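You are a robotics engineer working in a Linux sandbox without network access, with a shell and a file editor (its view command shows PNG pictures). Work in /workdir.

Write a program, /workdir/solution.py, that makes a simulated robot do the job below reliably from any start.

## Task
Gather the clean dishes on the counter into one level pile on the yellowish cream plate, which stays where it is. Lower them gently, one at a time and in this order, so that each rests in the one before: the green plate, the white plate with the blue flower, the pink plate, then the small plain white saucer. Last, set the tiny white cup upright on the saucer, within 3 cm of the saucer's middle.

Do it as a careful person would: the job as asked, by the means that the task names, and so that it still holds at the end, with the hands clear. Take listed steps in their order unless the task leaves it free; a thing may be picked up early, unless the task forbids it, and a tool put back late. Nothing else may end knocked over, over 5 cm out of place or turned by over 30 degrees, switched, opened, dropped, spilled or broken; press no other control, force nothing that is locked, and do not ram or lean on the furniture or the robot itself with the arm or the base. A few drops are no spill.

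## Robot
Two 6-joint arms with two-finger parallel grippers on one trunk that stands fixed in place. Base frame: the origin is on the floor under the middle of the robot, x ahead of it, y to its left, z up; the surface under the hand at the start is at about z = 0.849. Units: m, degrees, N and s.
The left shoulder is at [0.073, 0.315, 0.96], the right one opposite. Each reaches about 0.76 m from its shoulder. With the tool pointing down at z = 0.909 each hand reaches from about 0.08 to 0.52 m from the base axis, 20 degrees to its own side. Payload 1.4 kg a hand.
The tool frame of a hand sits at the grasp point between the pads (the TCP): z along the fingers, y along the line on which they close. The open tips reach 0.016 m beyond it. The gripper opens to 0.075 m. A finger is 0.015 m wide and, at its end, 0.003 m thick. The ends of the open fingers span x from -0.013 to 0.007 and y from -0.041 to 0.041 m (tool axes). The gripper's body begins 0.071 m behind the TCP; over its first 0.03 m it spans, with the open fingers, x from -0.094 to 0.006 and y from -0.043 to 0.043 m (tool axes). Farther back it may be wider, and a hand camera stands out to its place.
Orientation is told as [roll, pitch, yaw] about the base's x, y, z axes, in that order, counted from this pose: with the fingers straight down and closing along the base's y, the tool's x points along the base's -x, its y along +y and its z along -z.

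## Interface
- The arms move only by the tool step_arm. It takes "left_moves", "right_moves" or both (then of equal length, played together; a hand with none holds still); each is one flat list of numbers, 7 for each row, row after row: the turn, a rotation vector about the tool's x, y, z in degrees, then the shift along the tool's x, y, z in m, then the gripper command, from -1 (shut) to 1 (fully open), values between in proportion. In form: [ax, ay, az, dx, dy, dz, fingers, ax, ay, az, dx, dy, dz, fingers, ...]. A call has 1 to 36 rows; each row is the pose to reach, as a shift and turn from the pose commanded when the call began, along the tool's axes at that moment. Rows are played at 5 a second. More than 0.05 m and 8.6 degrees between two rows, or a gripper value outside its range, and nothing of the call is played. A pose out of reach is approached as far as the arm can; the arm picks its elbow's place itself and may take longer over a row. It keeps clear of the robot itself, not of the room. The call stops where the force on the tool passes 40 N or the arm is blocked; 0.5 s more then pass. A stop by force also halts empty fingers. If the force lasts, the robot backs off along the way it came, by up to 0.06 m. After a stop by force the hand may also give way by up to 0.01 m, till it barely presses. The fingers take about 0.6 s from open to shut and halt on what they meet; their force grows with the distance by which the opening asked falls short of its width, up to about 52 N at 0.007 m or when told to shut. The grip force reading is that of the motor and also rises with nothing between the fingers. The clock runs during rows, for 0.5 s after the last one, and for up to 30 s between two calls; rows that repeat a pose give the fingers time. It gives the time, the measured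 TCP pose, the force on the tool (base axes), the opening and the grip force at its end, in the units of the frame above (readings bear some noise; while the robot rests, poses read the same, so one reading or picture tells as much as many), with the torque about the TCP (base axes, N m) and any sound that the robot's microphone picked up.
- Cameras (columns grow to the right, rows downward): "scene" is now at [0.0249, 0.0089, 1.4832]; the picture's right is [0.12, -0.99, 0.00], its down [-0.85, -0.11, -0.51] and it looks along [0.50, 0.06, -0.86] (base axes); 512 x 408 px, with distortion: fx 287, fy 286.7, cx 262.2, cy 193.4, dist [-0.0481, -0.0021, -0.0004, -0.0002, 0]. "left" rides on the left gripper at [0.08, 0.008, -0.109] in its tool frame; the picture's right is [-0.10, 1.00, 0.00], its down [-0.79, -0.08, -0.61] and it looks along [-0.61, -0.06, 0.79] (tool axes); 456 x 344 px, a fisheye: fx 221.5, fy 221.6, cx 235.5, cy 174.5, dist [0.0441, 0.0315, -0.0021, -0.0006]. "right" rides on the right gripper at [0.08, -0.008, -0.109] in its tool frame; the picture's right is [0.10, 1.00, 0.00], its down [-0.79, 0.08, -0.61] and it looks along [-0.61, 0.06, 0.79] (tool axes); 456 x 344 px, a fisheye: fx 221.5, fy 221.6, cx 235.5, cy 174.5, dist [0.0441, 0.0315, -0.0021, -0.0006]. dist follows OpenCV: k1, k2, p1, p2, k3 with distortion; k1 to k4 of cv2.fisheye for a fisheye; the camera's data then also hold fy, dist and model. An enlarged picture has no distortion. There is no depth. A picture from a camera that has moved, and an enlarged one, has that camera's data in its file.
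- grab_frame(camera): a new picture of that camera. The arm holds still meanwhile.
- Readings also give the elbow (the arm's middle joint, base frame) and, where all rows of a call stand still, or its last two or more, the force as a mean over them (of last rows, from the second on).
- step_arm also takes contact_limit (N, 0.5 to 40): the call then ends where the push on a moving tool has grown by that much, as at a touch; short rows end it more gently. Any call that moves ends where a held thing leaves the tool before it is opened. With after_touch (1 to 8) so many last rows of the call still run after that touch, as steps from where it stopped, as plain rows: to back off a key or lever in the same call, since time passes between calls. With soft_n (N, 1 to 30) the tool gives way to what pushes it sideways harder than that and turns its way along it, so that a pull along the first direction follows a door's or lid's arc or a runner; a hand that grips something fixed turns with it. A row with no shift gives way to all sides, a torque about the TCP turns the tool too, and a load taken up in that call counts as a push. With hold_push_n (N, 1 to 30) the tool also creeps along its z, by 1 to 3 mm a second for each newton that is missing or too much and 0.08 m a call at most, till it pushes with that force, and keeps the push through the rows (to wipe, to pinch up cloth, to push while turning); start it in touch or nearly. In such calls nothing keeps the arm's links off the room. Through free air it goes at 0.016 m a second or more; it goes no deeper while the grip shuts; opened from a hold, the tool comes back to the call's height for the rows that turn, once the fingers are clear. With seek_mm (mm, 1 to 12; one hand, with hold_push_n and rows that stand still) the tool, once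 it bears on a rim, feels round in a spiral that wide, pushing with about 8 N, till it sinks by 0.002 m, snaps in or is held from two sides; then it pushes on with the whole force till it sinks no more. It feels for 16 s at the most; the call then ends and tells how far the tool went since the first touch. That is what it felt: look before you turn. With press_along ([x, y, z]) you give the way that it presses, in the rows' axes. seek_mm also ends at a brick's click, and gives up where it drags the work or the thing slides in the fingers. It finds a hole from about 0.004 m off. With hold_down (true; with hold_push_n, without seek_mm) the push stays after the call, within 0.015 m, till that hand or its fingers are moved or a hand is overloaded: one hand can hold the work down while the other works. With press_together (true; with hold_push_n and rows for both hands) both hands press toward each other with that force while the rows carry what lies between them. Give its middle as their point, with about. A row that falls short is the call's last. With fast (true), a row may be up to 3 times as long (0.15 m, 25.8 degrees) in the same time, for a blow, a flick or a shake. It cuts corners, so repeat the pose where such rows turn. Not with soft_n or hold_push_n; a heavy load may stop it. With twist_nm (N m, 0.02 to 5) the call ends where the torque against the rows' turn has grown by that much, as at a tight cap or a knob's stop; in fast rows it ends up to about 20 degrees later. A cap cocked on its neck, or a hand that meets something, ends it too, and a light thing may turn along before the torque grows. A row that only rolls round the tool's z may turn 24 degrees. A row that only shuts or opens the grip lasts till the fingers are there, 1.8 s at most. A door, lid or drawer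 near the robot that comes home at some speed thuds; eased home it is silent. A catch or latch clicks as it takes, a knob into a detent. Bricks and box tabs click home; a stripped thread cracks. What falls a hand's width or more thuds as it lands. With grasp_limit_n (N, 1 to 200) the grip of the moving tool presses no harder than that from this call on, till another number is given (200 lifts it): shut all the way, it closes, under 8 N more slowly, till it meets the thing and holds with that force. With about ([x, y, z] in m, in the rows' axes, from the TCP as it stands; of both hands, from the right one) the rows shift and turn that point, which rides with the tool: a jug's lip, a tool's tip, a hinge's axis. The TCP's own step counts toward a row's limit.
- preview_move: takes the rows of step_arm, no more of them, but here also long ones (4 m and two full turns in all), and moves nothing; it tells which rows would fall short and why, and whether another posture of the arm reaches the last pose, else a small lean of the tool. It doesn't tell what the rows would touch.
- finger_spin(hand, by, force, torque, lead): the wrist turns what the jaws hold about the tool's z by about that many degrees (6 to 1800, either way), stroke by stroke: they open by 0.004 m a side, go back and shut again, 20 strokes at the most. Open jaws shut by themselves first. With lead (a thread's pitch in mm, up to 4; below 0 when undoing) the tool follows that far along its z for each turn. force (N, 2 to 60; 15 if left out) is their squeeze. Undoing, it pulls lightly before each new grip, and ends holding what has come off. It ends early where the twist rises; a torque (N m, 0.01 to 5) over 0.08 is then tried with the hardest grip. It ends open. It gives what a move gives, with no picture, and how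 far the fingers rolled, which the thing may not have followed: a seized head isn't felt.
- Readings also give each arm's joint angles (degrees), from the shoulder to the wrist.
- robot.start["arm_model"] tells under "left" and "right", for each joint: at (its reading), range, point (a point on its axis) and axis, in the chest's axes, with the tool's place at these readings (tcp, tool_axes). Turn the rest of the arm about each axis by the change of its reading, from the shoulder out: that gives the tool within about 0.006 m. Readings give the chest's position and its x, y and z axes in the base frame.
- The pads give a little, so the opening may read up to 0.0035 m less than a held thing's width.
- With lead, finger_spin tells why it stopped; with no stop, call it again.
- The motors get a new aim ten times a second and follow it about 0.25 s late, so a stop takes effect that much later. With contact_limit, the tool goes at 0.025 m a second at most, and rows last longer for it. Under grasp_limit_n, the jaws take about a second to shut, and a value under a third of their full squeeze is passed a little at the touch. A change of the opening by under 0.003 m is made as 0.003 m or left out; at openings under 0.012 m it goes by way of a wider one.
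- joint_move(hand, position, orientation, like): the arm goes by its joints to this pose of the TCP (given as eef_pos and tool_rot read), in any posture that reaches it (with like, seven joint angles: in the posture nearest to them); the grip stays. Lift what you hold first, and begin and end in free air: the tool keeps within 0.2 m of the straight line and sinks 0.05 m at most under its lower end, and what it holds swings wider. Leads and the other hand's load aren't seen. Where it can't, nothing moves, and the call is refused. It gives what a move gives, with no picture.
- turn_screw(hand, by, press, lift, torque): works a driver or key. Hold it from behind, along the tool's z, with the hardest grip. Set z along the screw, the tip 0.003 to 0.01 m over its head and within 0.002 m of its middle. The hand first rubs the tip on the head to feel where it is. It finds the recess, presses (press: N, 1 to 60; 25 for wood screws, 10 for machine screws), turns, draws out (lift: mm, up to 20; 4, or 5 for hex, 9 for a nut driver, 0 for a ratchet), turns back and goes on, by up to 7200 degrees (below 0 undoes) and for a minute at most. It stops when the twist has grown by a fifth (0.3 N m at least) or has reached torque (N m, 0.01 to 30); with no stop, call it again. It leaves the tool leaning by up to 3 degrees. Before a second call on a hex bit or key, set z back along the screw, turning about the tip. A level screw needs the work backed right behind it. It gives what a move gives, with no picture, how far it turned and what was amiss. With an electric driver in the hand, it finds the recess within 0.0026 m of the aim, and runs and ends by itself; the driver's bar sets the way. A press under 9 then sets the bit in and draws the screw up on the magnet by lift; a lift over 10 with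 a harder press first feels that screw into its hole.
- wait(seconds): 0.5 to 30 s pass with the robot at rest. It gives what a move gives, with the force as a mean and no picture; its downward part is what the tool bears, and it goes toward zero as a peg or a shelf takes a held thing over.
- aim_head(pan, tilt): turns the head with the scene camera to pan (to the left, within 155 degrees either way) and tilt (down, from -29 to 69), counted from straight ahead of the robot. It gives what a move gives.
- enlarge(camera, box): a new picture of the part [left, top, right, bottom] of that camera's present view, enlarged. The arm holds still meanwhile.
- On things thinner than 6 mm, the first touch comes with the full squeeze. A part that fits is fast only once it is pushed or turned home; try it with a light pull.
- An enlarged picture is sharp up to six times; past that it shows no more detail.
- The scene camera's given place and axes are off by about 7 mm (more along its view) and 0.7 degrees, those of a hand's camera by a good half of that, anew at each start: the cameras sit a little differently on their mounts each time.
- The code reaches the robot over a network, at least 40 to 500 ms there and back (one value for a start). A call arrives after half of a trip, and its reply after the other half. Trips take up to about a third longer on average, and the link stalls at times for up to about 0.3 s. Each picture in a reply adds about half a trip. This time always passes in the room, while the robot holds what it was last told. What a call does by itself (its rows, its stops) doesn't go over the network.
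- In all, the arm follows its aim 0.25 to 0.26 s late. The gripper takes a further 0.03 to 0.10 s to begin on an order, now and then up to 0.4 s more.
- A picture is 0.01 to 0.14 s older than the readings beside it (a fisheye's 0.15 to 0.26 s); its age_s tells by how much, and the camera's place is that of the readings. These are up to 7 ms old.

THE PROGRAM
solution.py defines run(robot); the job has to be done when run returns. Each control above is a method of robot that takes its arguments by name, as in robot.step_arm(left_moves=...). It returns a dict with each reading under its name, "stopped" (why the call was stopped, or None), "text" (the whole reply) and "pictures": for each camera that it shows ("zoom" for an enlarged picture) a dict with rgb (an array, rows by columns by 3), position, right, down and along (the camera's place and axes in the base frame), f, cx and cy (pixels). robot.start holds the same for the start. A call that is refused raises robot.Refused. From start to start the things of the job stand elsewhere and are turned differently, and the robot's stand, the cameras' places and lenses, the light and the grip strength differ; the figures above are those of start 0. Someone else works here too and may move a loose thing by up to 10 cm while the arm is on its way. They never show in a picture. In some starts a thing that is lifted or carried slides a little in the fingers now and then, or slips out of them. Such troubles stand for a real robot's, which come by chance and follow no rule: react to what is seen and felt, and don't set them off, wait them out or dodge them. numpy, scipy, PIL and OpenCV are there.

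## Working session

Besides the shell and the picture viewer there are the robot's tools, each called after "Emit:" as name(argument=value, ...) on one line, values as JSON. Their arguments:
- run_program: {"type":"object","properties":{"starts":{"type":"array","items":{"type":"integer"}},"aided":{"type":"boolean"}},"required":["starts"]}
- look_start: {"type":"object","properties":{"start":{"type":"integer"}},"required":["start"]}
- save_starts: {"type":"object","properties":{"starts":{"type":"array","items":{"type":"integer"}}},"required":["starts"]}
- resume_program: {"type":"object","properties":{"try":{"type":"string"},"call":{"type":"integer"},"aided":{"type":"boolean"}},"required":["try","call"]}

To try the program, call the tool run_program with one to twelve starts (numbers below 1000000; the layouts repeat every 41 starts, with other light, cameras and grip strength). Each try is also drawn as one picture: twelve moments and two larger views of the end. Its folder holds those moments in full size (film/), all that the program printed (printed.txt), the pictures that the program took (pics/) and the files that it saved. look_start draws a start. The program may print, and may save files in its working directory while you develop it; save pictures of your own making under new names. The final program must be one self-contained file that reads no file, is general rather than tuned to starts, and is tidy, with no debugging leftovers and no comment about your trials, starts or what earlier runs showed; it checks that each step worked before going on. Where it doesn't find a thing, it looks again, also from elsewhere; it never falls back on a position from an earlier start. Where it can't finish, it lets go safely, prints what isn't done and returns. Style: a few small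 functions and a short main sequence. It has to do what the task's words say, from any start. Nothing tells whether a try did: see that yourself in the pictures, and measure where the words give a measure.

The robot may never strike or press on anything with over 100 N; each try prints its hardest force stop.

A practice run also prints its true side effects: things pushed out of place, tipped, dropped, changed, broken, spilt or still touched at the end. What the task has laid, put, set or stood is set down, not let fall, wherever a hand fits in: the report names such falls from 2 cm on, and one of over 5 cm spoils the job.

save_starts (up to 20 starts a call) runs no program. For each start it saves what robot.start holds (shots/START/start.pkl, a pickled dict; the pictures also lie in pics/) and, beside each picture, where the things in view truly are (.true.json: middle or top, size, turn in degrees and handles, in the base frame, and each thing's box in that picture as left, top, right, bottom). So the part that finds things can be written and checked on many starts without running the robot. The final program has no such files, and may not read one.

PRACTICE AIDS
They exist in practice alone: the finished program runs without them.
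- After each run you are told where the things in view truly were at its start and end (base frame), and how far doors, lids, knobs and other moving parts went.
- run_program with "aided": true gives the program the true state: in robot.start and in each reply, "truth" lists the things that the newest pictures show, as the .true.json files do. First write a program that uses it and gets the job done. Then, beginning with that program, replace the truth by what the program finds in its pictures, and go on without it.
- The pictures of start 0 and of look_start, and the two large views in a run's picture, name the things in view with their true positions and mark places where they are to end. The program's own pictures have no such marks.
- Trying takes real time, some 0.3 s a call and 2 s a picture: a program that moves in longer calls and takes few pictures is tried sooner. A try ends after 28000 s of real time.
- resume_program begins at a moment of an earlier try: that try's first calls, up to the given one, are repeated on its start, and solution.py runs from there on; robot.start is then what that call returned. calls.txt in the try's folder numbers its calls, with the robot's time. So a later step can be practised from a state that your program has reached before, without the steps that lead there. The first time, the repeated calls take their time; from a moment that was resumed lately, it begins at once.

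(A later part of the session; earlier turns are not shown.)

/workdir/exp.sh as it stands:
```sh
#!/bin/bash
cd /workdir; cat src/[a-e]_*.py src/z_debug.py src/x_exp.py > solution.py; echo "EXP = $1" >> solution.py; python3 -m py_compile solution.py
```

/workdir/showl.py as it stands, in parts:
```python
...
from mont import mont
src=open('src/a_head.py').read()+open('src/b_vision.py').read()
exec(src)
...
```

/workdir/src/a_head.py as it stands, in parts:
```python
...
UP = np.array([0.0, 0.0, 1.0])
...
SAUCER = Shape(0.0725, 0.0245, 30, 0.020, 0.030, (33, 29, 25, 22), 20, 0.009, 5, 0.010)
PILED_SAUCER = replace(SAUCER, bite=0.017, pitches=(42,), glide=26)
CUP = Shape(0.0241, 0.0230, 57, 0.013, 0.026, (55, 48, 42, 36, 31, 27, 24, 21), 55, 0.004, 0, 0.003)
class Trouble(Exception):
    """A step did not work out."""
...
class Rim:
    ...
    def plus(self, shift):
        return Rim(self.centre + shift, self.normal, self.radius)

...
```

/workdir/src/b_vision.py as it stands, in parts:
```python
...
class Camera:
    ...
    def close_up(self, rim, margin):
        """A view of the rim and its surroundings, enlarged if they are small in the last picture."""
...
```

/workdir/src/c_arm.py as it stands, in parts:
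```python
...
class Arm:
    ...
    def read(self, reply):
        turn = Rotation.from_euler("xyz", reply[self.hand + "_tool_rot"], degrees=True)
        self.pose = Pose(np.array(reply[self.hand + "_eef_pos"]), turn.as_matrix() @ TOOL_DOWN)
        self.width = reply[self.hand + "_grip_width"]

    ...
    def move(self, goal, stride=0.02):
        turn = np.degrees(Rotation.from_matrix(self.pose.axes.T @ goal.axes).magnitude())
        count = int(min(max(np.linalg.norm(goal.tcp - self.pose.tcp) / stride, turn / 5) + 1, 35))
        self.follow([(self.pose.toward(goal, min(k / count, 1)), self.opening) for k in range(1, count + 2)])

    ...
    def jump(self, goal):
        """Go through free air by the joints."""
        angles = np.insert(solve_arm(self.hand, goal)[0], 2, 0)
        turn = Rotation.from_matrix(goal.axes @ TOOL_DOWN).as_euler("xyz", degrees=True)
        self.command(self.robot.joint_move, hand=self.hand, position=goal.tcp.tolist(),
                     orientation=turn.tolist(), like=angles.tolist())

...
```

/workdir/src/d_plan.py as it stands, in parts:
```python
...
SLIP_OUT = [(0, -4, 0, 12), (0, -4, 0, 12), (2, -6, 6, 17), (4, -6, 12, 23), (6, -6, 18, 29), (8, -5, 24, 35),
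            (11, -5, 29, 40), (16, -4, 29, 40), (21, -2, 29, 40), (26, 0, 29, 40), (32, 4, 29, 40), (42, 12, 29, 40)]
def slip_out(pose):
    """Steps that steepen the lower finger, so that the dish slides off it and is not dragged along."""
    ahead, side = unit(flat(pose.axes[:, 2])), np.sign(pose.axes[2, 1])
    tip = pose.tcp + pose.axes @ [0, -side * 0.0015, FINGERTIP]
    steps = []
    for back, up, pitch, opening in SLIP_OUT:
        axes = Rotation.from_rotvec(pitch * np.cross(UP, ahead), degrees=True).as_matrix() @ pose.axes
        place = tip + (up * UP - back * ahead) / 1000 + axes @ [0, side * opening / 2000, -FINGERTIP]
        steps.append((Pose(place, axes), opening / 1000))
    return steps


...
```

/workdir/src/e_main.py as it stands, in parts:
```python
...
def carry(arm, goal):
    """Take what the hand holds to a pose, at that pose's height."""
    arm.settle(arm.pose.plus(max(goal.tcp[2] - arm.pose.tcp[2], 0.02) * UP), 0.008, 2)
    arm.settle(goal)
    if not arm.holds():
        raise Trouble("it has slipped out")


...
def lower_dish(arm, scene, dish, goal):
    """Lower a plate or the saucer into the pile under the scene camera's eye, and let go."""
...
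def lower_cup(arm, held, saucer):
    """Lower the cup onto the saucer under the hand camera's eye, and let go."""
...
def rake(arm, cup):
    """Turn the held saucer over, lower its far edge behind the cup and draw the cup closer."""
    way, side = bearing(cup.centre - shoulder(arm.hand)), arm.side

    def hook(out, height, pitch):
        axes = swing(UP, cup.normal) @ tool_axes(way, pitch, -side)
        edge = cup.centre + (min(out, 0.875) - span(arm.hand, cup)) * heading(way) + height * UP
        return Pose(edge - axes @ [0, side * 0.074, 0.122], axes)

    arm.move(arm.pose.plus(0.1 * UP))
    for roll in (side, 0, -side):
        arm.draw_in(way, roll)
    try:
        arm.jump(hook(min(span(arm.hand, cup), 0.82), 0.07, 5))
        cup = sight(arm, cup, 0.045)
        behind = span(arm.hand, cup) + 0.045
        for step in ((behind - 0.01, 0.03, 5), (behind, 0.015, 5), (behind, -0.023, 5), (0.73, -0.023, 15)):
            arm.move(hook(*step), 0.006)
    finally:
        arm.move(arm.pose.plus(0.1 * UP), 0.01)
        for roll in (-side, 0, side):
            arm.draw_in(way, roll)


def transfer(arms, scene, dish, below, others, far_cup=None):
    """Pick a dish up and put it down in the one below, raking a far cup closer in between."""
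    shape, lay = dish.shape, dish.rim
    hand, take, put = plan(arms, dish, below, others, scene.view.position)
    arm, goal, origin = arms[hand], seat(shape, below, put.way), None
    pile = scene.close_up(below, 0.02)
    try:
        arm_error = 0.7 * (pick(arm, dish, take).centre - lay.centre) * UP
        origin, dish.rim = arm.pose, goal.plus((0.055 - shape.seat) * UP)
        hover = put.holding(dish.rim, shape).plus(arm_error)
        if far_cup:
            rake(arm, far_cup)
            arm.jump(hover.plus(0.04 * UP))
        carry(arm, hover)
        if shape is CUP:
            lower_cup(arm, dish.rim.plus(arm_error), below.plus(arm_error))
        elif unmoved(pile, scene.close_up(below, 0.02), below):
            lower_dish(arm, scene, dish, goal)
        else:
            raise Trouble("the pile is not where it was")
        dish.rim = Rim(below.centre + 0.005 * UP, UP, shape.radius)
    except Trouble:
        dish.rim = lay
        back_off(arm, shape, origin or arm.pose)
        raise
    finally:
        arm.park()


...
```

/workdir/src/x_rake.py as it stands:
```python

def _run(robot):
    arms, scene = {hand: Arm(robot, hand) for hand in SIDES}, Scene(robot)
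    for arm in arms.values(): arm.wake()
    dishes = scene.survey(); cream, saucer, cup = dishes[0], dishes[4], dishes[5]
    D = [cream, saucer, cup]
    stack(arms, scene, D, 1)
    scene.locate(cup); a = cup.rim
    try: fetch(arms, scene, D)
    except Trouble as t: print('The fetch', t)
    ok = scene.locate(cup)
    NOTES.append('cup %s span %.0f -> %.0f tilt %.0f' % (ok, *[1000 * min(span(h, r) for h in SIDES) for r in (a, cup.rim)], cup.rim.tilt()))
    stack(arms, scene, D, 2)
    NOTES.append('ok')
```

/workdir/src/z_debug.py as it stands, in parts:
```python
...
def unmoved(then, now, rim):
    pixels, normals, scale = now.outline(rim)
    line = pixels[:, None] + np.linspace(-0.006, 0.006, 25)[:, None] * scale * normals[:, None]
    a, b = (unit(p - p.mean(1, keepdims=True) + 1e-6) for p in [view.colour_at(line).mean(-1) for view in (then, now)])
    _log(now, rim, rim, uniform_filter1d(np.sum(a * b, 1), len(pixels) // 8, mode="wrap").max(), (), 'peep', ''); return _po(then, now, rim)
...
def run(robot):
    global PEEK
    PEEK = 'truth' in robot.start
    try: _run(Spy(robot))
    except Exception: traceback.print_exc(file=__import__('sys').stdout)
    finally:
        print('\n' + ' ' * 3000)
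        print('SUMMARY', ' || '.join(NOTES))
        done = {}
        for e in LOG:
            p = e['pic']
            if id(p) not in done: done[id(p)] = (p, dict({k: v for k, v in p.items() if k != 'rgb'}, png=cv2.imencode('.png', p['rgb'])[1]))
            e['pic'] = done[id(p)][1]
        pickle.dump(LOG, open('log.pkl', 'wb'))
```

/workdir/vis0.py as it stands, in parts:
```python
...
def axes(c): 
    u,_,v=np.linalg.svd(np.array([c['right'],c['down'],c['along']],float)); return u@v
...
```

```bash
cd /workdir; for s in 45 60; do echo == $s; grep -v '^\s*$' runs/014_start$s/printed.txt | awk '/^fetch/{p=1} p' | cut -c1-190 | head -62; done
```

```text
== 45
fetch   [call 65, t 53]
plan saucer  [call 65, t 53]
    ('left', Pinch(way=-15, pitch=42, side=1), Pinch(way=-10, pitch=30, side=1))
pick saucer  [call 66, t 53]
      left at [288.4 178.7 947.4] err [1.5 0.1 4.1] pitch 41.8 w 0.0298 F [-2.  0.  1.]
   #24 find r72 H at [422.5 137.8 884. ] n [-0.9 -0.3] d [ 8.2 -6.6  7.2] seen 0.93 x1  T: lim 422 145 865 t0 | mel 422 146 861 t0
      left at [314.2 166.5 912.9] err [-0.6  0.1  1.7] pitch 41.2 w 0.0298 F [-1. -0.  3.]
   #25 find r72 H at [422.  137.7 883.2] n [-0.9 -0.3] d [-0.5 -0.2 -0.9] seen 0.90 x1  T: lim 422 145 865 t0 | mel 422 146 861 t0
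      left at [322.1 164.1 904.1] err [-0.9  0.1 -2.1] pitch 41.5 w 0.0298 F [-1.  0.  1.]
   #26 find r72 H at [422.  137.6 883.1] n [-0.9 -0.4] d [ 0.1 -0.1 -0.1] seen 0.89 x1  T: lim 422 145 865 t0 | mel 422 146 861 t0
      left at [331.2 163.  901.2] err [-0.5  1.3 -0.7] pitch 40.7 w 0.0298 F [-4.  2.  2.]
      left at [341.5 160.4 901.1] err [1.9 0.8 3.1] pitch 40.6 w 0.0296 F [-3.  2.  3.]
      left at [346.6 158.7 888.2] err [-3.3  1.8 -4.8] pitch 42.3 w 0.0298 F [-3.  1.  1.]
      left at [359.2 153.3 886.8] err [ 0.4 -1.2 -1.9] pitch 41.6 w 0.0298 F [-1.  1.  1.]
   #27 peek before fingers T: lim 443 139 865 t0 | mel 442 140 861 t0
      fingers 0.000 -> 0.0023 at [370.2 148.  904. ] [call 83]
   #28 peek after fingers T: lim 486 129 873 t7 | mel 461 135 871 t10
rake   [call 84, t 71]
      left at [356.9 154.8 968.3] err [-13.3   6.8 -35.7] pitch 45.5 w 0.0023 F [-0. -0. -4.]
   #29 peek rake T: mel 440 140 919 t20 | lim 465 134 917 t17
   #30 find r24 H at [769.1  90.4 878.6] n [-1.7 -1.8] d [11.8 -0.5  5.4] seen 0.86 x2  T: mel 723 101 945 t141 | cus 766 91 861 t0
      left at [693.4 110.  999.9] err [ 3.4 -0.8  9.2] pitch 3.3 w 0.0023 F [-9.  2.  1.]
   #31 peek rake T: mel 780 85 949 t147 | cus 766 91 861 t0
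      left at [700.2 108.4 974.7] err [ 0.6  0.5 -1. ] pitch 4.1 w 0.0023 F [-5.  1.  0.]
   #32 peek rake T: mel 786 84 922 t146 | cus 766 91 861 t0
      left at [703.  106.5 954.6] err [ 3.4 -1.4 16.9] pitch 1.4 w 0.0023 F [-6.  1.  1.]
   #33 peek rake T: mel 792 82 908 t149 | cus 766 91 861 t0
      left at [669.9 115.5 972.4] err [ 7.3 -2.7 15.8] pitch 9.3 w 0.0023 F [ 5. -0. -1.]
   #34 peek rake T: mel 752 90 916 t142 | cus 766 91 861 t0
      left at [ 667.4  115.  1026. ] err [ -2.5  -0.5 -46.4] pitch 16.9 w 0.0023 F [ 1.  1. -4.]
   #35 peek rake T: mel 746 93 952 t133 | cus 765 91 861 t0
carry   [call 106, t 97]
      left at [337.4 160.7 984.5] err [-0.6  0.5  1.9] pitch 37.2 w 0.0023 F [ 0. -0. -3.]
      left at [343.9 157.6 931.9] err [ 0.8 -0.5 -1.4] pitch 34.9 w 0.0023 F [ 1. -1. -1.]
   #36 peep r97 S at [414.8 145.5 869.7] n [ 0.1 -0. ] d [0. 0. 0.] seen 0.41   T: mel 443 153 894 t10
back_off   [call 112, t 103]
carry   [call 112, t 103]
      left at [342.9 159.4 962.7] err [-1.   1.8 -1.3] pitch 35.1 w 0.0023 F [ 0.  1. -5.]
      left at [370.6 148.2 965. ] err [0.4 0.2 1. ] pitch 37.6 w 0.0023 F [-2.  2. -0.]
      left at [376.1 143.4 912.2] err [ 5.5 -4.8  8.2] pitch 35.4 w 0.0023 F [-0.  1.  2.]
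   #37 peek before fingers T: mel 474 129 876 t9
      fingers 0.020 -> 0.0203 at [375.4 144.1 908.9] [call 120]
   #38 peek after fingers T: mel 474 124 867 t6
stack   [call 125, t 122]
   #39 find r24 S at [757.2  91.1 872.8] n [-0.3 -0.1] d [-0.1  0.2 -0.4] seen 0.91 x1 dt 0.008  T: cus 765 91 861 t0
shortfall saucer cream plate  [call 127, t 122]
   #40 find r72 S NONE near [414. 144. 877.] best 0.42 x49 dt 0.134  T: mel 474 124 867 t6
   #41 find r72 S at [454.1 271.6 871.9] n [0.1 0.1] d [-1.9  4.6 -1.6] seen 0.76 x1 dt 0.019  T: lim 462 272 861 t0
   #42 find r97 S at [467.1 122.4 876.8] n [ 1.  -6.1] d [ 52.3 -23.1   7.1] seen 0.88 x6 dt 0.013  T: mel 474 124 867 t6
    SHIFT [  13.  -149.2    0. ]
plan saucer  [call 132, t 122]
    ('left', Pinch(way=-20, pitch=33, side=-1), Pinch(way=-20, pitch=30, side=-1))
pick saucer  [call 133, t 122]
      left at [331.7 316.8 942.1] err [0.5 0.5 4.3] pitch 32.9 w 0.0304 F [0. 0. 2.]
   #43 find r72 H at [458.8 275.9 869.9] n [-0.4 -2.6] d [ 4.7  4.3 -2.1] seen 0.92 x1  T: lim 462 272 861 t0
      left at [351.  314.1 896.1] err [0.2 0.  0.9] pitch 33.2 w 0.0304 F [-2.  0.  2.]
   #44 find r72 H at [459.3 272.4 869.2] n [-0.6 -2.5] d [ 0.5 -3.6 -0.7] seen 0.83 x1  T: lim 462 272 861 t0
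      left at [359.4 306.8 889.2] err [-0.3 -0.6 -2. ] pitch 33.7 w 0.0304 F [-1.  2.  1.]
   #45 find r72 H at [459.7 272.  870.1] n [-0.7 -2.4] d [ 0.9 -0.4  0.7] seen 0.80 x1  T: lim 462 272 861 t0
      left at [366.1 302.1 885.9] err [-2.8 -1.9 -2.6] pitch 34.0 w 0.0304 F [-3. -0.  1.]
      left at [376.  301.8 885.3] err [-0.9  0.6 -0.1] pitch 33.6 w 0.0304 F [-3. -1.  0.]
      left at [389.3 298.  882.3] err [0.9 0.7 1.5] pitch 33.2 w 0.0304 F [-3. -0.  2.]
== 60
fetch   [call 65, t 64]
plan saucer  [call 65, t 64]
    ('left', Pinch(way=-10, pitch=42, side=1), Pinch(way=0, pitch=30, side=1))
pick saucer  [call 66, t 64]
      left at [287.9 181.2 949.9] err [ 1.5 -0.8  6.5] pitch 41.6 w 0.0300 F [-1. -1.  1.]
   #24 find r72 H at [410.3 164.1 883.1] n [-1.2  4.6] d [-6.1  5.   6. ] seen 0.96 x1  T: lim 415 168 865 t0 | mel 414 166 861 t0
      left at [300.7 184.8 907.5] err [ 0.4 -0.7 -0.4] pitch 39.7 w 0.0300 F [-0.  0.  3.]
   #25 find r72 H at [409.5 166.1 883.7] n [-0.9  4.4] d [-0.7  2.1  0.6] seen 0.94 x1  T: lim 415 168 865 t0 | mel 414 166 861 t0
      left at [307.9 187.3 901.1] err [-1.8  2.4 -2.8] pitch 40.2 w 0.0300 F [-2.  1.  1.]
   #26 find r72 H at [410.2 167.1 883.6] n [-1.   4.2] d [-0.4  1.7  0.4] seen 0.89 x1  T: lim 415 168 865 t0 | mel 414 166 861 t0
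      left at [316.5 186.9 896.3] err [-2.5  2.8 -3.5] pitch 40.5 w 0.0301 F [-3.  2.  0.]
      left at [325.6 181.6 895.8] err [-1.4 -0.8 -0.4] pitch 40.0 w 0.0301 F [-4.  0.  1.]
      left at [338.1 179.9 891.5] err [ 0.5 -0.3  0.1] pitch 40.0 w 0.0301 F [-4.  1.  1.]
      left at [346.4 177.2 888. ] err [-0.3 -1.   0.8] pitch 40.0 w 0.0301 F [-3.  0. -0.]
   #27 peek before fingers T: lim 438 164 865 t0 | mel 437 162 861 t0
      fingers 0.000 -> 0.0023 at [359.1 170.6 905.2] [call 83]
   #28 peek after fingers T: lim 487 156 874 t7 | mel 458 158 871 t10
rake   [call 84, t 90]
      left at [347.  176.5 968.8] err [-12.1   5.9 -36.4] pitch 43.9 w 0.0023 F [-0. -0. -5.]
   #29 peek rake T: mel 438 163 917 t19 | lim 467 160 915 t15
   #30 find r24 H at [795.5  86.7 890.5] n [0.7 4.1] d [-8.1  2.9 22. ] seen 0.91 x2  T: mel 776 92 939 t140 | cus 797 95 861 t0
      left at [ 719.9  113.  1003.4] err [ 0.2 -2.  -0.4] pitch 5.4 w 0.0023 F [-6. -0.  1.]
   #31 peek rake T: mel 806 81 939 t144 | cus 797 95 861 t0
      left at [730.1 111.3 988.7] err [ 0.8 -0.9 -0.1] pitch 4.9 w 0.0023 F [-6.  1.  1.]
   #32 peek rake T: mel 817 79 925 t144 | cus 797 95 861 t0
      left at [731.2 111.2 976.8] err [ 1.9 -1.  26. ] pitch 1.8 w 0.0029 F [-14.   3.   5.]
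   #33 peek rake T: mel 818 79 915 t144 | cus 797 95 861 t0
      left at [676.  127.7 981.7] err [ 8.3 -3.8 12.2] pitch 9.0 w 0.0023 F [ 6. -2. -1.]
   #34 peek rake T: mel 759 95 916 t142 | cus 791 96 861 t0
      left at [ 677.1  128.3 1027.5] err [  1.1   0.6 -54.2] pitch 17.8 w 0.0023 F [-1.  0. -5.]
   #35 peek rake T: mel 749 99 946 t131 | cus 771 100 861 t0
carry   [call 106, t 120]
      left at [338.9 159.8 986.6] err [-0.3  1.1  2.2] pitch 36.7 w 0.0023 F [ 1. -1. -2.]
      left at [343.8 158.  931.7] err [ 0.1  0.3 -1.4] pitch 34.7 w 0.0023 F [-1.  1.  0.]
   #36 peep r97 S at [416.5 157.7 869.8] n [-0.3 -0.1] d [0. 0. 0.] seen 0.52   T: mel 446 167 899 t10
back_off   [call 112, t 127]
carry   [call 112, t 127]
      left at [343.3 158.3 965.6] err [-0.5  0.3  0.4] pitch 34.9 w 0.0023 F [ 1. -0. -3.]
      left at [359.1 171.9 964. ] err [ 0.   1.3 -1.2] pitch 35.7 w 0.0023 F [-0. -2. -2.]
      left at [360.3 170.3 907.6] err [ 1.2 -1.6  2.4] pitch 35.0 w 0.0023 F [-1.  1.  2.]
   #37 peek before fingers T: mel 458 157 871 t11
      fingers 0.020 -> 0.0203 at [361.6 170.1 908.3] [call 121]
   #38 peek after fingers T: mel 458 156 868 t8
stack   [call 126, t 149]
   #39 find r24 S at [776.   88.5 869.4] n [ 1.3 -0.8] d [-27.6   4.7   0.9] seen 0.91 x9 dt 0.026  T: cus 771 100 861 t0
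shortfall saucer cream plate  [call 128, t 149]
   #40 find r72 S NONE near [416. 159. 877.] best 0.41 x49 dt 0.109  T: mel 456 156 861 t0
   #41 find r72 S at [436.5 428.4 877.9] n [-0.1  0.1] d [-4.5 -6.6  4.4] seen 0.94 x1 dt 0.017  T: lim 433 437 865 t0 | mel 430 418 861 t0
   #42 find r97 S at [436.4 139.8 883.4] n [-9.1 -3. ] d [ 19.9 -17.8  13.6] seen 0.74 x1 dt 0.006  T: mel 456 156 861 t0
    SHIFT [  -0.2 -288.5    0. ]
plan saucer  [call 133, t 149]
    ('left', Pinch(way=0, pitch=33, side=-1), Pinch(way=-30, pitch=30, side=-1))
pick saucer  [call 134, t 149]
      left at [307.8 431.1 949.5] err [2.1 2.7 5.8] pitch 32.7 w 0.0303 F [-0. -0.  2.]
   #43 find r72 H at [428.8 452.2 881.7] n [-0.1  0.7] d [-7.8 23.9  3.7] seen 0.95 x1  T: lim 433 437 865 t0 | mel 430 418 861 t0
      left at [313.9 452.  903.9] err [-0.  -0.5 -1.8] pitch 33.1 w 0.0303 F [ 0. -1.  2.]
   #44 find r72 H at [428.2 455.1 880.5] n [0.1 0.7] d [-0.6  2.8 -1.2] seen 0.93 x1  T: lim 433 437 865 t0 | mel 430 418 861 t0
      left at [318.3 451.5 898.4] err [-3.9 -3.6 -3. ] pitch 33.1 w 0.0303 F [-2. -2.  1.]
   #45 find r72 H at [429.6 453.3 880.6] n [-0.   0.7] d [ 2.  -1.5 -0.1] seen 0.89 x1  T: lim 433 437 865 t0 | mel 430 418 861 t0
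      left at [332.7 451.9 900.5] err [ 0.  -1.3  2.3] pitch 32.6 w 0.0303 F [-4. -2.  1.]
      left at [342.6 455.7 899.1] err [1.5 2.6 4. ] pitch 31.8 w 0.0302 F [-4. -3.  2.]
      left at [353.5 452.2 887.2] err [ 0.1 -0.9 -3.5] pitch 33.7 w 0.0303 F [-3. -2.  1.]
```

View /workdir/runs/014_start60/film.png

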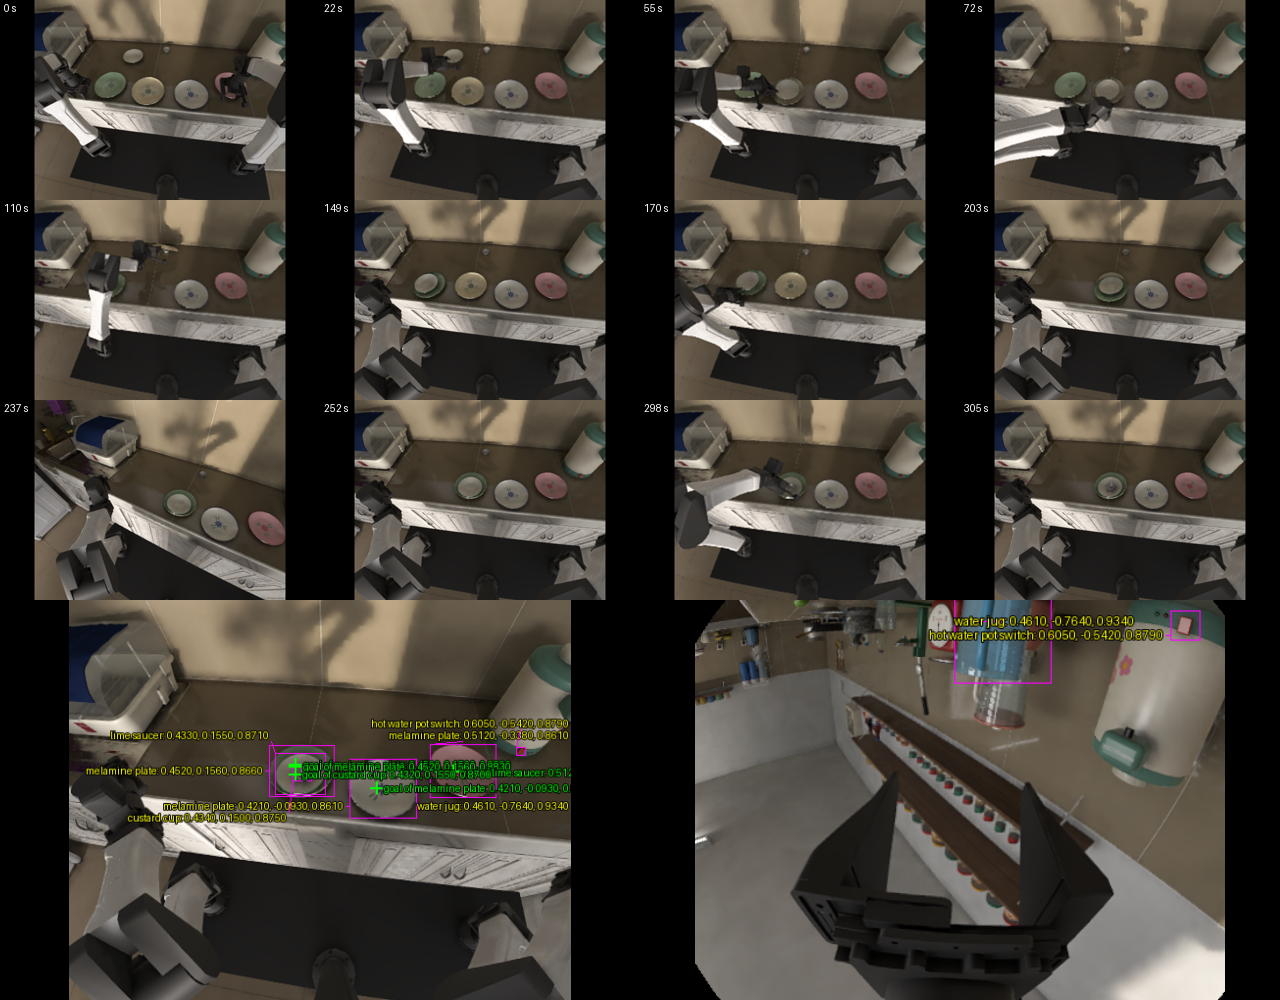

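```bash
cd /workdir && python3 - <<'E'
def sub(f,a,b):
    s=open(f).read(); assert s.count(a)==1,(f,a,s.count(a)); open(f,'w').write(s.replace(a,b))
sub('src/a_head.py','bite=0.017, pitches=(42,), glide=26)','bite=0.023, pitches=(45,), glide=45, lowest=0)')
sub('src/e_main.py','''        if far_cup:
            rake(arm, far_cup)
            arm.jump(hover.plus(0.04 * UP))
        carry(arm, hover)
        if shape is CUP:
            lower_cup(arm, dish.rim.plus(arm_error), below.plus(arm_error))
        elif unmoved(pile, scene.close_up(below, 0.02), below):
            lower_dish(arm, scene, dish, goal)
        else:
            raise Trouble("the pile is not where it was")
''','''        carry(arm, hover)
        if shape is not CUP and not unmoved(pile, scene.close_up(below, 0.02), below):
            raise Trouble("the pile is not where it was")
        if far_cup:
            rake(arm, far_cup)
            arm.jump(hover.plus(0.04 * UP))
            carry(arm, hover)
        if shape is CUP:
            lower_cup(arm, dish.rim.plus(arm_error), below.plus(arm_error))
        else:
            lower_dish(arm, scene, dish, goal)
''')
sub('src/e_main.py','''    arm.move(arm.pose.plus(0.1 * UP))
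    for roll in (side, 0, -side):''','''    for roll in (side, 0, -side):''')
sub('src/z_debug.py',"' ' * 3000","' ' * 2600")
E
for s in 8 58; do echo == $s; grep -v '^\s*$' runs/014_start$s/printed.txt | awk '/^fetch/{p=1} p' | cut -c1-170 | sed -n '14,58p'; done
```

```text
== 8
      right at [413.3  84.5 861. ] err [0.6 0.9 3.1] pitch 47.7 w 0.0304 F [-4. -2.  2.]
   #27 peek before fingers T: lim 450 138 865 t0 | mel 449 137 861 t0
      fingers 0.000 -> 0.0034 at [419.4  91.8 868.3] [call 83]
   #28 peek after fingers T: lim 459 146 871 t7 | mel 449 137 861 t0
rake   [call 84, t 71]
      right at [410.6  83.  931.6] err [ -8.8  -8.8 -36.7] pitch 52.0 w 0.0034 F [-0. -1. -3.]
   #29 peek rake T: lim 449 136 921 t15 | mel 449 137 861 t0
   #30 find r24 H at [820.4 -69.7 850.5] n [2.7 3.7] d [ 21.  -10.3 -24.8] seen 0.97 x13  T: cus 800 -60 861 t0
      right at [750.6 -86.6 982.5] err [ 2.3  2.1 10.4] pitch 7.1 w 0.0029 F [-6. -1. -1.]
   #31 peek rake T: lim 786 -66 975 t147 | cus 800 -60 861 t0
      right at [758.4 -85.  956.1] err [ 0.6  0.6 -1. ] pitch 8.9 w 0.0029 F [-8. -3.  0.]
   #32 peek rake T: lim 793 -65 947 t145 | cus 800 -60 861 t0
      right at [759.7 -85.7 918.5] err [ 1.9 -0.1 -0.6] pitch 9.3 w 0.0029 F [-6. -2.  1.]
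   #33 peek rake T: lim 795 -66 909 t145 | cus 800 -60 861 t0
      right at [ 672.4 -115.6  927.3] err [ 2.2 -2.4 -9.3] pitch 18.1 w 0.0029 F [ 2.  0. -2.]
   #34 peek rake T: lim 709 -99 908 t136 | cus 719 -85 861 t0
      right at [ 666.7 -116.3 1016.9] err [ -5.7  -0.7 -10.4] pitch 19.2 w 0.0029 F [-0. -1. -3.]
   #35 peek rake T: lim 702 -99 996 t135 | cus 716 -85 861 t0
carry   [call 106, t 100]
      right at [388.9  78.  955.3] err [0.3 0.6 2.1] pitch 38.4 w 0.0029 F [-0. -0. -6.]
      right at [398.7  86.3 905.8] err [ 0.3 -0.1 -0.9] pitch 34.9 w 0.0029 F [ 1. -0.  1.]
   #36 peep r97 S at [449.8 137.9 870.4] n [-0.2  0. ] d [0. 0. 0.] seen 0.99   T: lim 434 142 921 t6 | mel 449 137 861 t0
lower_dish saucer  [call 111, t 105]
   #37 find r72 S at [435.4 141.5 932.1] n [ 2.7 -5.2] d [-14.4   3.6   6.8] seen 0.91 x1 dt 0.014  T: lim 434 142 921 t6 | mel 449 137 861 t0
      right at [413.1  79.2 884.7] err [-0.2  0.1 -0.5] pitch 41.3 w 0.0029 F [-3. -3. -1.]
   #38 find r72 S at [450.9 136.1 901.8] n [3.3 3.4] d [ 1.4 -1.9 -0.2] seen 0.96 x1 dt 0.011  T: lim 450 135 890 t5 | mel 449 137 861 t0
      right at [412.8  80.1 871. ] err [ 0.8 -0.9  0.6] pitch 42.2 w 0.0029 F [-3. -3.  1.]
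   #39 find r72 S at [451.8 136.7 886.4] n [4. 4.] d [ 1.1 -0.5 -0.7] seen 0.93 x1 dt 0.012  T: lim 450 135 875 t6 | mel 449 137 861 t0
      right at [411.5  80.6 863.4] err [ 0.6 -0.8 -0.8] pitch 41.3 w 0.0029 F [-3. -3.  1.]
   #40 peek before fingers T: lim 450 135 869 t5 | mel 449 137 861 t0
      fingers 0.040 -> 0.0400 at [402.9  76.6 887.9] [call 121]
   #41 peek after fingers T: lim 459 144 865 t0 | mel 449 137 861 t0
stack   [call 125, t 122]
   #42 find r24 S NONE near [799. -59. 875.] best 0.14 x121 dt 0.218  T: cus 716 -85 861 t0
   #43 find r24 S at [716.5 -84.8 874.6] n [ 0.4 -0.1] d [-6.5 -0.8  2.6] seen 0.93 x1 dt 0.008  T: cus 716 -85 861 t0
shortfall saucer cream plate  [call 128, t 122]
   #44 find r72 S at [460.2 144.9 877. ] n [-0.1  0. ] d [ 9.6  7.  -0. ] seen 0.95 x1 dt 0.012  T: lim 459 144 865 t0 | mel 449 137 861 t0
   #45 find r97 S at [450.6 138.3 870.2] n [-0.2  0.1] d [ 0.8  0.4 -0.2] seen 1.00 x1 dt 0.015  T: lim 459 144 865 t0 | mel 449 137 861 t0
    SHIFT [-9.5 -6.6 -0. ]
slide saucer  [call 132, t 122]
   #46 find r72 H at [457.3 138.  877.3] n [-0.4  2.7] d [-2.9 -6.8  0.4] seen 0.79 x1  T: lim 459 144 865 t0 | mel 449 137 861 t0
      left at [449.  140.6 877.9] err [-0.9 -0.4 -2.3] pitch 60.3 w 0.0000 F [0. 0. 0.]
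   #47 find r24 S at [717.1 -84.7 874.1] n [0.2 0. ] d [ 0.6  0.1 -0.6] seen 0.93 x1 dt 0.008  T: cus 716 -85 861 t0
shortfall saucer cream plate  [call 147, t 143]
   #48 find r72 S at [455.2 141.9 876.8] n [-0.2 -0. ] d [-4.9 -2.9 -0.2] seen 0.94 x1 dt 0.010  T: lim 454 141 865 t0 | mel 449 137 861 t0
== 58
      right at [415.4  51.  876. ] err [-0.3  1.   1.3] pitch 43.9 w 0.0296 F [-3. -2.  1.]
   #27 peek before fingers T: lim 463 95 865 t0 | mel 461 96 861 t0
      fingers 0.000 -> 0.0036 at [421.4  56.8 884.7] [call 83]
   #28 peek after fingers T: lim 471 103 871 t8 | mel 461 97 861 t0
rake   [call 84, t 92]
      right at [414.5  48.7 951.7] err [ -6.9  -8.1 -33. ] pitch 47.5 w 0.0036 F [ 0.  0. -3.]
   #29 peek rake T: lim 460 94 928 t14 | mel 461 97 861 t0
   #30 find r24 H at [800.  -52.7 862.4] n [1.1 2.2] d [ -2.   -5.4 -12.5] seen 1.00 x4  T: lim 740 -63 975 t141 | cus 793 -47 861 t0
      right at [727.2 -73.9 989.9] err [1.4 1.3 9.7] pitch 6.0 w 0.0036 F [-7. -2. -0.]
   #31 peek rake T: lim 780 -52 961 t144 | cus 793 -47 861 t0
      right at [736.7 -71.1 963.5] err [ 1.4  0.9 -1.7] pitch 6.8 w 0.0036 F [-7. -2.  0.]
   #32 peek rake T: lim 789 -50 933 t143 | cus 793 -47 861 t0
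      right at [739.5 -71.9 932.5] err [4.2 0.1 5.3] pitch 6.3 w 0.0036 F [-2. -1.  1.]
   #33 peek rake T: lim 792 -51 903 t143 | cus 793 -47 861 t0
      right at [664.9 -97.3 946.2] err [ 3.8 -0.6  0.8] pitch 14.5 w 0.0036 F [ 5.  1. -3.]
   #34 peek rake T: lim 715 -81 909 t136 | cus 726 -75 861 t0
      right at [ 660.6 -100.3 1021.9] err [ -4.3  -3.  -24.3] pitch 17.9 w 0.0036 F [ 0.  1. -3.]
   #35 peek rake T: lim 708 -83 980 t132 | mel 527 -139 861 t0 | cus 715 -81 861 t0
carry   [call 106, t 126]
      right at [407.5  43.3 968.4] err [-0.1 -0.7  0.1] pitch 37.7 w 0.0036 F [ 2.  3. -3.]
      right at [415.3  50.4 919.7] err [ 0.3  0.4 -2.1] pitch 35.0 w 0.0036 F [-1. -0. -1.]
   #36 peep r97 S at [470.8  96.8 869.1] n [-0.2  0.1] d [0. 0. 0.] seen 0.77   T: lim 464 98 912 t3 | mel 461 97 861 t0
lower_dish saucer  [call 112, t 133]
   #37 find r72 S at [476.1 100.1 922.4] n [ 2.9 -0.2] d [ 5.3  3.3 -1.7] seen 0.88 x1 dt 0.015  T: lim 464 98 912 t3 | mel 461 97 861 t0
      right at [410.9  46.8 903.5] err [ 0.7 -0.1  1.1] pitch 37.8 w 0.0036 F [ 0. -1.  0.]
   #38 find r72 S at [473.1  96.1 902.4] n [3.9 3. ] d [ 1.7 -0.8 -0.1] seen 0.94 x1 dt 0.013  T: lim 460 93 892 t5 | mel 461 97 861 t0
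      right at [408.3  47.8 886.3] err [-0.3  0.3 -1.1] pitch 38.1 w 0.0036 F [ 2. -0.  1.]
   #39 find r72 S at [469.7  96.8 885.5] n [4.  3.4] d [-0.7 -0.4  0.8] seen 0.94 x1 dt 0.015  T: lim 457 94 875 t5 | mel 461 97 861 t0
      right at [409.3  48.5 880.4] err [-0.1  0.7  0.8] pitch 37.9 w 0.0036 F [0. 0. 2.]
   #40 peek before fingers T: lim 458 95 869 t5 | mel 461 97 861 t0
      fingers 0.040 -> 0.0404 at [400.7  42.  904.7] [call 121]
   #41 peek after fingers T: lim 463 100 865 t0 | mel 461 97 861 t0
stack   [call 125, t 151]
   #42 find r24 S NONE near [802. -47. 875.] best 0.15 x121 dt 0.059  T: cus 715 -81 861 t0
   #43 find r24 S at [723.4 -80.1 874.7] n [ 0.4 -0. ] d [-2.6 -2.1  2.7] seen 0.90 x1 dt 0.013  T: cus 715 -81 861 t0
shortfall saucer cream plate  [call 128, t 151]
   #44 find r72 S at [475.6 102.2 875.7] n [-0.3 -0. ] d [2.4 6.9 0.4] seen 0.95 x1 dt 0.012  T: lim 463 100 865 t0 | mel 461 97 861 t0
   #45 find r97 S at [473.5  99.3 869.1] n [-0.3  0.1] d [ 2.7  2.6 -0. ] seen 0.99 x1 dt 0.018  T: lim 463 100 865 t0 | mel 461 97 861 t0
    SHIFT [-2.1 -2.9 -0. ]
   #46 find r24 S at [723.6 -80.1 874.6] n [ 0.1 -0. ] d [ 0.2 -0.  -0.2] seen 0.86 x1 dt 0.012  T: cus 715 -81 861 t0
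stack   [call 134, t 151]
shortfall cup saucer  [call 134, t 151]
   #47 find r24 S at [723.8 -80.1 874.4] n [ 0.1 -0. ] d [ 0.2 -0.  -0.2] seen 0.86 x1 dt 0.012  T: cus 715 -81 861 t0
   #48 find r72 S at [475.4 102.1 875.9] n [-0.3  0. ] d [-0.2 -0.   0.2] seen 0.94 x1 dt 0.014  T: lim 463 100 865 t0 | mel 461 97 861 t0
    SHIFT [-248.4  182.3    0. ]
```

```bash
cd /workdir && cat t_land.py; python3 t_land.py 014; python3 t_land.py 011
```

```text
import sys,re,glob,numpy as np
for r in sorted(sum((glob.glob(f'runs/{p}*') for p in sys.argv[1:]),[])):
    L=open(r+'/printed.txt').read().split('\n')
    way=None; inl=False
    for i,l in enumerate(L):
        m=re.match(r"\s+\('(\w+)', Pinch\(way=(-?\d+).*Pinch\(way=(-?\d+)",l)
        if m: way=float(m[3]); hand=m[1]
        if l.startswith('lower_'): inl=True; name=l.split('  ')[0][6:]; pitch=None
        if inl and ' pitch ' in l: pitch=float(l.split('pitch ')[1].split()[0])
        if inl and 'peek' in l:
            T=[t.split() for t in l.split('T: ')[1].split(' | ') if t.strip()]
            if len(T)<2: continue
            P=np.array([[float(x) for x in t[1:4]] for t in T]); w=np.radians(way); R=np.array([[np.cos(w),np.sin(w)],[-np.sin(w),np.cos(w)]])
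            d=R@(P[0]-P[1])[:2]
            if 'before' in l: s='%-14s %-17s %s %4d p%.0f before %5.1f %5.1f dz %2.0f %s'%(r[5:],name,hand[0],way,pitch,*d,P[0,2]-P[1,2],T[0][4]); b=P[-1]
            else: print(s,' after %5.1f %5.1f dz %2.0f %s  base %5.1f %5.1f'%(*d,P[0,2]-P[1,2],T[0][4],*(R@(P[-1]-b)[:2])), '<<<' if np.hypot(*d)>7 else ''); inl=False
014_start43    dish saucer       l   -5 p34 before   0.0   0.0 dz  8 t5  after   3.2  -1.7 dz  4 t0  base   0.0   0.0 
014_start43    dish saucer       l  -10 p34 before -16.4  12.3 dz 20 t5  after -14.2  11.7 dz  4 t0  base   0.0   0.0 <<<
014_start43    cup               l  -20 p60 before   0.5   4.4 dz  4 t1  after   0.5   4.4 dz  4 t0  base   0.0   0.0 
014_start45    dish saucer       l  -55 p36 before  -0.8   0.6 dz  8 t5  after   0.8  -0.6 dz  4 t0  base   0.0   0.0 
014_start45    dish saucer       l  -20 p34 before  -3.7   7.2 dz 14 t5  after  -1.1   6.0 dz  4 t0  base   0.0   0.0 
014_start45    cup               l  -15 p60 before   0.5  -1.9 dz  4 t1  after   0.5  -1.9 dz  4 t0  base   0.0   0.0 
014_start54    dish saucer       l  -55 p37 before   0.0   0.0 dz  8 t5  after   1.4   0.2 dz  4 t0  base   0.0   0.0 
014_start54    dish saucer       r   60 p36 before  -0.7  -2.7 dz  8 t5  after   3.4  -3.8 dz  4 t0  base   0.0   0.0 
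014_start54    cup               r   55 p62 before  -1.6  -1.1 dz  4 t1  after  -1.6  -1.1 dz  4 t0  base   0.0   0.0 
014_start55    dish saucer       l  -55 p37 before  -0.8   0.6 dz  9 t5  after   1.6  -1.1 dz  4 t0  base   0.0   0.0 
014_start55    dish saucer       l  -30 p36 before  -0.9  -0.5 dz 11 t5  after   2.7  -0.7 dz  4 t0  base   0.0   0.0 
014_start55    cup               l  -20 p61 before   4.4  -0.5 dz  4 t2  after   4.4  -0.5 dz  4 t0  base   0.0   0.0 
014_start57    dish saucer       l  -10 p33 before  -1.0  -0.2 dz  8 t5  after   2.1  -0.6 dz  4 t0  base   0.0   0.0 
014_start57    dish saucer       l  -25 p31 before  -0.4   0.9 dz  8 t5  after   1.4   1.8 dz  4 t0  base   0.0   0.0 
014_start57    cup               l  -20 p58 before   0.6   1.3 dz  4 t1  after   0.6   1.3 dz  4 t0  base   0.0   0.0 
014_start58    dish saucer       l  -20 p34 before   0.9   0.3 dz 10 t5  after   3.2   0.1 dz  4 t0  base   0.0   0.0 
014_start58    dish saucer       r   40 p38 before  -3.6   0.4 dz  8 t5  after   3.5   1.0 dz  4 t0  base   0.0   0.0 
014_start58    cup               r   40 p62 before   2.8   0.2 dz  4 t1  after   3.6  -0.4 dz  4 t0  base   0.0   0.0 
014_start60    dish saucer       l  -55 p36 before  -0.2   1.4 dz  8 t5  after  -1.1   2.0 dz  4 t0  base   0.0   0.0 
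014_start60    dish saucer       l  -30 p29 before  16.7  13.1 dz  4 t4  after  17.6  13.6 dz  1 t10  base   0.0   0.0 <<<
014_start60    cup               l  -15 p58 before   2.0  -3.6 dz  4 t2  after   2.3  -4.6 dz  4 t1  base   0.0   0.0 
014_start68    dish saucer       l  -55 p37 before   0.0   0.0 dz  8 t5  after   1.4   0.2 dz  4 t0  base   0.0   0.0 
014_start68    dish saucer       r   50 p35 before  -2.1   0.9 dz  8 t5  after   0.1   1.4 dz  4 t0  base   0.0   0.0 
014_start68    cup               r   40 p60 before  -0.6  -0.8 dz  5 t1  after  -0.6  -0.8 dz  4 t0  base   0.0   0.0 
014_start74    dish saucer       l  -25 p38 before   0.4  -0.9 dz  8 t5  after   5.3  -1.9 dz  4 t0  base   0.0   0.0 
014_start74    dish saucer       r   40 p34 before   0.8  -0.6 dz  8 t5  after   1.4   0.1 dz  4 t0  base   0.0   0.0 
014_start74    cup               r   35 p59 before   5.3   2.4 dz  4 t2  after   5.9   3.2 dz  4 t0  base   0.0   0.0 
014_start8     dish saucer       l  -20 p34 before  -0.3   0.9 dz  9 t5  after   0.9   0.3 dz  4 t0  base   0.0   0.0 
014_start8     dish saucer       r   45 p41 before  -0.7  -2.1 dz  8 t5  after  12.0  -2.1 dz  4 t0  base   0.0   0.0 <<<
014_start8     cup               r   50 p68 before  -0.9  -2.1 dz  4 t1  after  -0.2  -2.8 dz  4 t0  base   0.0   0.0 
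011_start17    dish green plate  l  -20 p32 before  -0.9  -0.3 dz 14 t6  after  -2.2   0.3 dz  5 t1  base   0.0   0.0 
011_start17    dish white plate  r   40 p35 before  -0.6  -0.8 dz 13 t6  after   1.0   4.3 dz  6 t2  base   0.0   0.0 
011_start17    dish pink plate   r   40 p35 before  -1.3  -1.5 dz 15 t6  after  -3.9  -4.6 dz  6 t1  base   0.0   0.0 
011_start17    dish saucer       l  -20 p34 before  -0.6  -1.3 dz  9 t5  after   1.3  -0.6 dz  5 t2  base   0.0   0.0 
011_start17    cup               r   40 p63 before   1.3   1.5 dz  4 t1  after   1.3   1.5 dz  4 t1  base   0.0   0.0 
011_start18    dish green plate  l  -20 p30 before   0.0   0.0 dz 14 t6  after  -2.2   0.3 dz  5 t1  base   0.0   0.0 
011_start18    dish white plate  l  -30 p31 before  -0.1   2.2 dz 13 t6  after  -1.0   1.7 dz  5 t1  base   0.0   0.0 
011_start18    dish pink plate   r   55 p32 before  -1.6  -1.1 dz 16 t6  after  -0.2  -1.4 dz  5 t1  base   0.0   0.0 
011_start18    dish saucer       l  -20 p33 before   1.2   2.6 dz  8 t5  after   2.5   2.0 dz  5 t1  base   0.0   0.0 
011_start18    cup               l  -20 p59 before   4.8  -1.5 dz  4 t1  after   4.8  -1.5 dz  3 t1  base   0.0   0.0 
011_start19    dish green plate  l  -45 p33 before   0.7   0.7 dz 15 t6  after  -1.4  -1.4 dz  5 t1  base   0.0   0.0 
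011_start19    dish white plate  l    0 p31 before   1.0   2.0 dz 14 t5  after  -1.0   2.0 dz  5 t1  base   0.0   0.0 
011_start19    dish pink plate   l  -45 p31 before  -0.7   0.7 dz 16 t7  after   1.4  -1.4 dz  6 t1  base   0.0   0.0 
011_start19    dish saucer       l  -50 p36 before   0.6   0.8 dz  8 t5  after   2.1   0.9 dz  4 t1  base   0.0   0.0 
011_start2     dish green plate  l  -25 p33 before   0.0   0.0 dz 15 t6  after  -0.8   1.8 dz  5 t1  base   0.0   0.0 
011_start2     dish white plate  l  -25 p32 before   1.0   2.7 dz 13 t6  after  -0.8   1.8 dz  5 t2  base   0.0   0.0 
011_start2     dish pink plate   l  -45 p34 before   0.7   0.7 dz 14 t6  after  -1.4  -1.4 dz  5 t2  base   0.0   0.0 
011_start2     dish saucer       l  -20 p35 before   0.3   2.2 dz  9 t5  after   7.3   0.5 dz  5 t2  base   0.0   0.0 <<<
011_start2     cup               l   -5 p58 before   6.0   0.5 dz  4 t2  after   7.0   0.6 dz  3 t2  base   0.0   0.0 
011_start20    dish green plate  l  -25 p36 before  -2.3  -2.2 dz 12 t6  after  -0.4   0.9 dz  5 t1  base   0.9   0.4 
011_start20    dish white plate  l  -25 p35 before   0.9   0.4 dz 13 t5  after  -0.1  -2.2 dz  5 t0  base   0.0   0.0 
011_start20    dish pink plate   l  -45 p35 before   0.7  -0.7 dz 14 t6  after   0.7   0.7 dz  5 t0  base   0.0   0.0 
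011_start20    dish saucer       l   -5 p38 before  -1.0  -0.1 dz  8 t5  after   5.1  -0.6 dz  5 t0  base   0.0   0.0 
011_start20    cup               l   -5 p62 before   0.1  -1.0 dz  3 t1  after   0.1  -1.0 dz  3 t0  base   0.0   0.0 
011_start21    dish green plate  l  -35 p33 before  -0.6   0.8 dz 13 t6  after   0.0   0.0 dz  5 t0  base   0.0   0.0 
011_start21    dish white plate  r   55 p33 before   0.3  -2.2 dz 14 t6  after   1.8  -6.1 dz  6 t2  base   0.0   0.0 
011_start21    dish pink plate   l  -45 p34 before   0.7  -0.7 dz 17 t5  after  -1.4  -4.2 dz  5 t1  base   0.0   0.0 
011_start21    dish saucer       l  -10 p35 before   0.0   0.0 dz  9 t5  after   2.1  -0.6 dz  5 t1  base   0.0   0.0 
011_start22    dish green plate  r   30 p34 before  -0.4   1.4 dz 14 t6  after   0.9  -0.5 dz  5 t0  base   0.0   0.0 
011_start22    dish white plate  l  -50 p34 before   0.4   3.6 dz 15 t5  after   0.4   3.6 dz  5 t2  base   0.0   0.0 
011_start22    dish pink plate   r   40 p33 before  -0.1   1.4 dz 17 t5  after   1.7   5.1 dz  6 t2  base   0.0   0.0 
011_start22    dish saucer       l  -45 p39 before   1.4   1.4 dz  7 t5  after   6.4   2.1 dz  4 t1  base   0.0   0.0 
011_start22    cup               r   30 p61 before   3.6   0.2 dz  4 t2  after   3.6   0.2 dz  4 t1  base   0.0   0.0 
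011_start23    dish green plate  l  -45 p33 before   0.0   1.4 dz 15 t6  after  -2.1  -0.7 dz  5 t1  base   0.0   0.0 
011_start23    dish white plate  r   45 p31 before   1.4   0.0 dz 13 t6  after  -1.4   1.4 dz  5 t2  base   0.0   0.0 
011_start23    dish pink plate   r   45 p32 before  -1.4   1.4 dz 15 t7  after  -1.4  -0.0 dz  5 t2  base   0.0   0.0 
011_start23    dish saucer       l  -55 p37 before   1.7   2.5 dz  7 t5  after   3.4   1.3 dz  5 t2  base   0.0   0.0 
011_start23    cup               l  -20 p61 before   0.0   0.0 dz  3 t2  after   0.0   0.0 dz  3 t2  base   0.0   0.0 
011_start27    dish green plate  l  -25 p32 before  -1.3   2.7 dz 15 t6  after  -1.8   1.4 dz  5 t1  base   0.9   0.4 
011_start27    dish white plate  l  -25 p32 before   0.5   1.3 dz 14 t6  after   1.3  -0.5 dz  5 t0  base   0.0   0.0 
011_start27    dish pink plate   r   40 p31 before  -0.8   0.6 dz 15 t6  after   1.9   2.3 dz  6 t1  base   0.0   0.0 
011_start27    dish saucer       l  -55 p37 before   0.0   0.0 dz  8 t5  after   3.0  -0.9 dz  4 t1  base   0.0   0.0 
011_start27    cup               r   45 p60 before  -0.7  -2.1 dz  4 t2  after  -0.7  -2.1 dz  4 t1  base   0.0   0.0 
011_start30    dish green plate  l  -15 p28 before  -0.7  -1.2 dz 13 t6  after  -2.7   2.4 dz  5 t1  base   0.0   0.0 
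011_start30    dish white plate  l  -25 p28 before   0.0   0.0 dz 14 t6  after  -2.3  -2.2 dz  5 t2  base   0.0   0.0 
011_start30    dish pink plate   l  -25 p27 before  -0.4   0.9 dz 15 t6  after  -2.7   1.0 dz  6 t3  base   0.0   0.0 
011_start30    dish saucer       l  -20 p31 before   0.3  -0.9 dz  8 t5  after   2.6  -1.2 dz  5 t3  base   0.0   0.0 
011_start4     dish green plate  l  -45 p32 before   0.7  -0.7 dz 15 t6  after   0.7  -2.1 dz  5 t1  base   0.0   0.0 
011_start4     dish white plate  l   -5 p31 before   0.0   0.0 dz 16 t6  after  -2.3   2.8 dz  5 t1  base   0.0   0.0 
011_start4     dish pink plate   l  -45 p33 before   2.1   2.1 dz 14 t6  after   2.8  -0.0 dz  6 t0  base   0.0   0.0 
011_start4     dish saucer       l  -30 p34 before   0.4   1.4 dz  8 t5  after   2.6   1.5 dz  5 t0  base   0.0   0.0 
011_start8     dish green plate  l  -35 p30 before   0.6  -0.8 dz 15 t6  after  -4.1  -2.9 dz  5 t2  base   0.0   0.0 
011_start8     dish white plate  r   45 p39 before   1.4  -4.2 dz 12 t6  after   7.1  -2.8 dz  6 t1  base   0.0   0.0 <<<
011_start8     dish pink plate   r   45 p38 before  -0.7  -0.7 dz 16 t6  after   7.1   4.2 dz  6 t2  base   0.0   0.0 <<<
011_start8     dish saucer       l  -20 p33 before   2.5   2.0 dz  8 t4  after   2.8   1.0 dz  5 t2  base   0.0   0.0 
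011_start8     dish saucer       r   45 p42 before  -4.2  -0.0 dz 13 t5  after  16.3  -0.7 dz  7 t9  base   0.0   0.0 <<<
```

```bash
cd /workdir && python3 - <<'E'
def sub(f,a,b):
    s=open(f).read(); assert s.count(a)==1,(f,a,s.count(a)); open(f,'w').write(s.replace(a,b))
sub('src/d_plan.py','''    steps = []
    for back, up, pitch, opening in SLIP_OUT:
''','''    # A hand that reads steeper than it lies is higher than it reads, and swings forward as it steepens.
    drift = (np.degrees(np.arcsin(-pose.axes[2, 2])) - 32.5) / 30
    steps = []
    for back, up, pitch, opening in SLIP_OUT:
''')
sub('src/d_plan.py','(up * UP - back * ahead) / 1000','(up * UP - (back + drift * pitch) * ahead) / 1000')
E
cat src/[a-e]_*.py src/z_debug.py src/x_rake.py > solution.py && python3 -m py_compile solution.py
```

```text
(no output)
```

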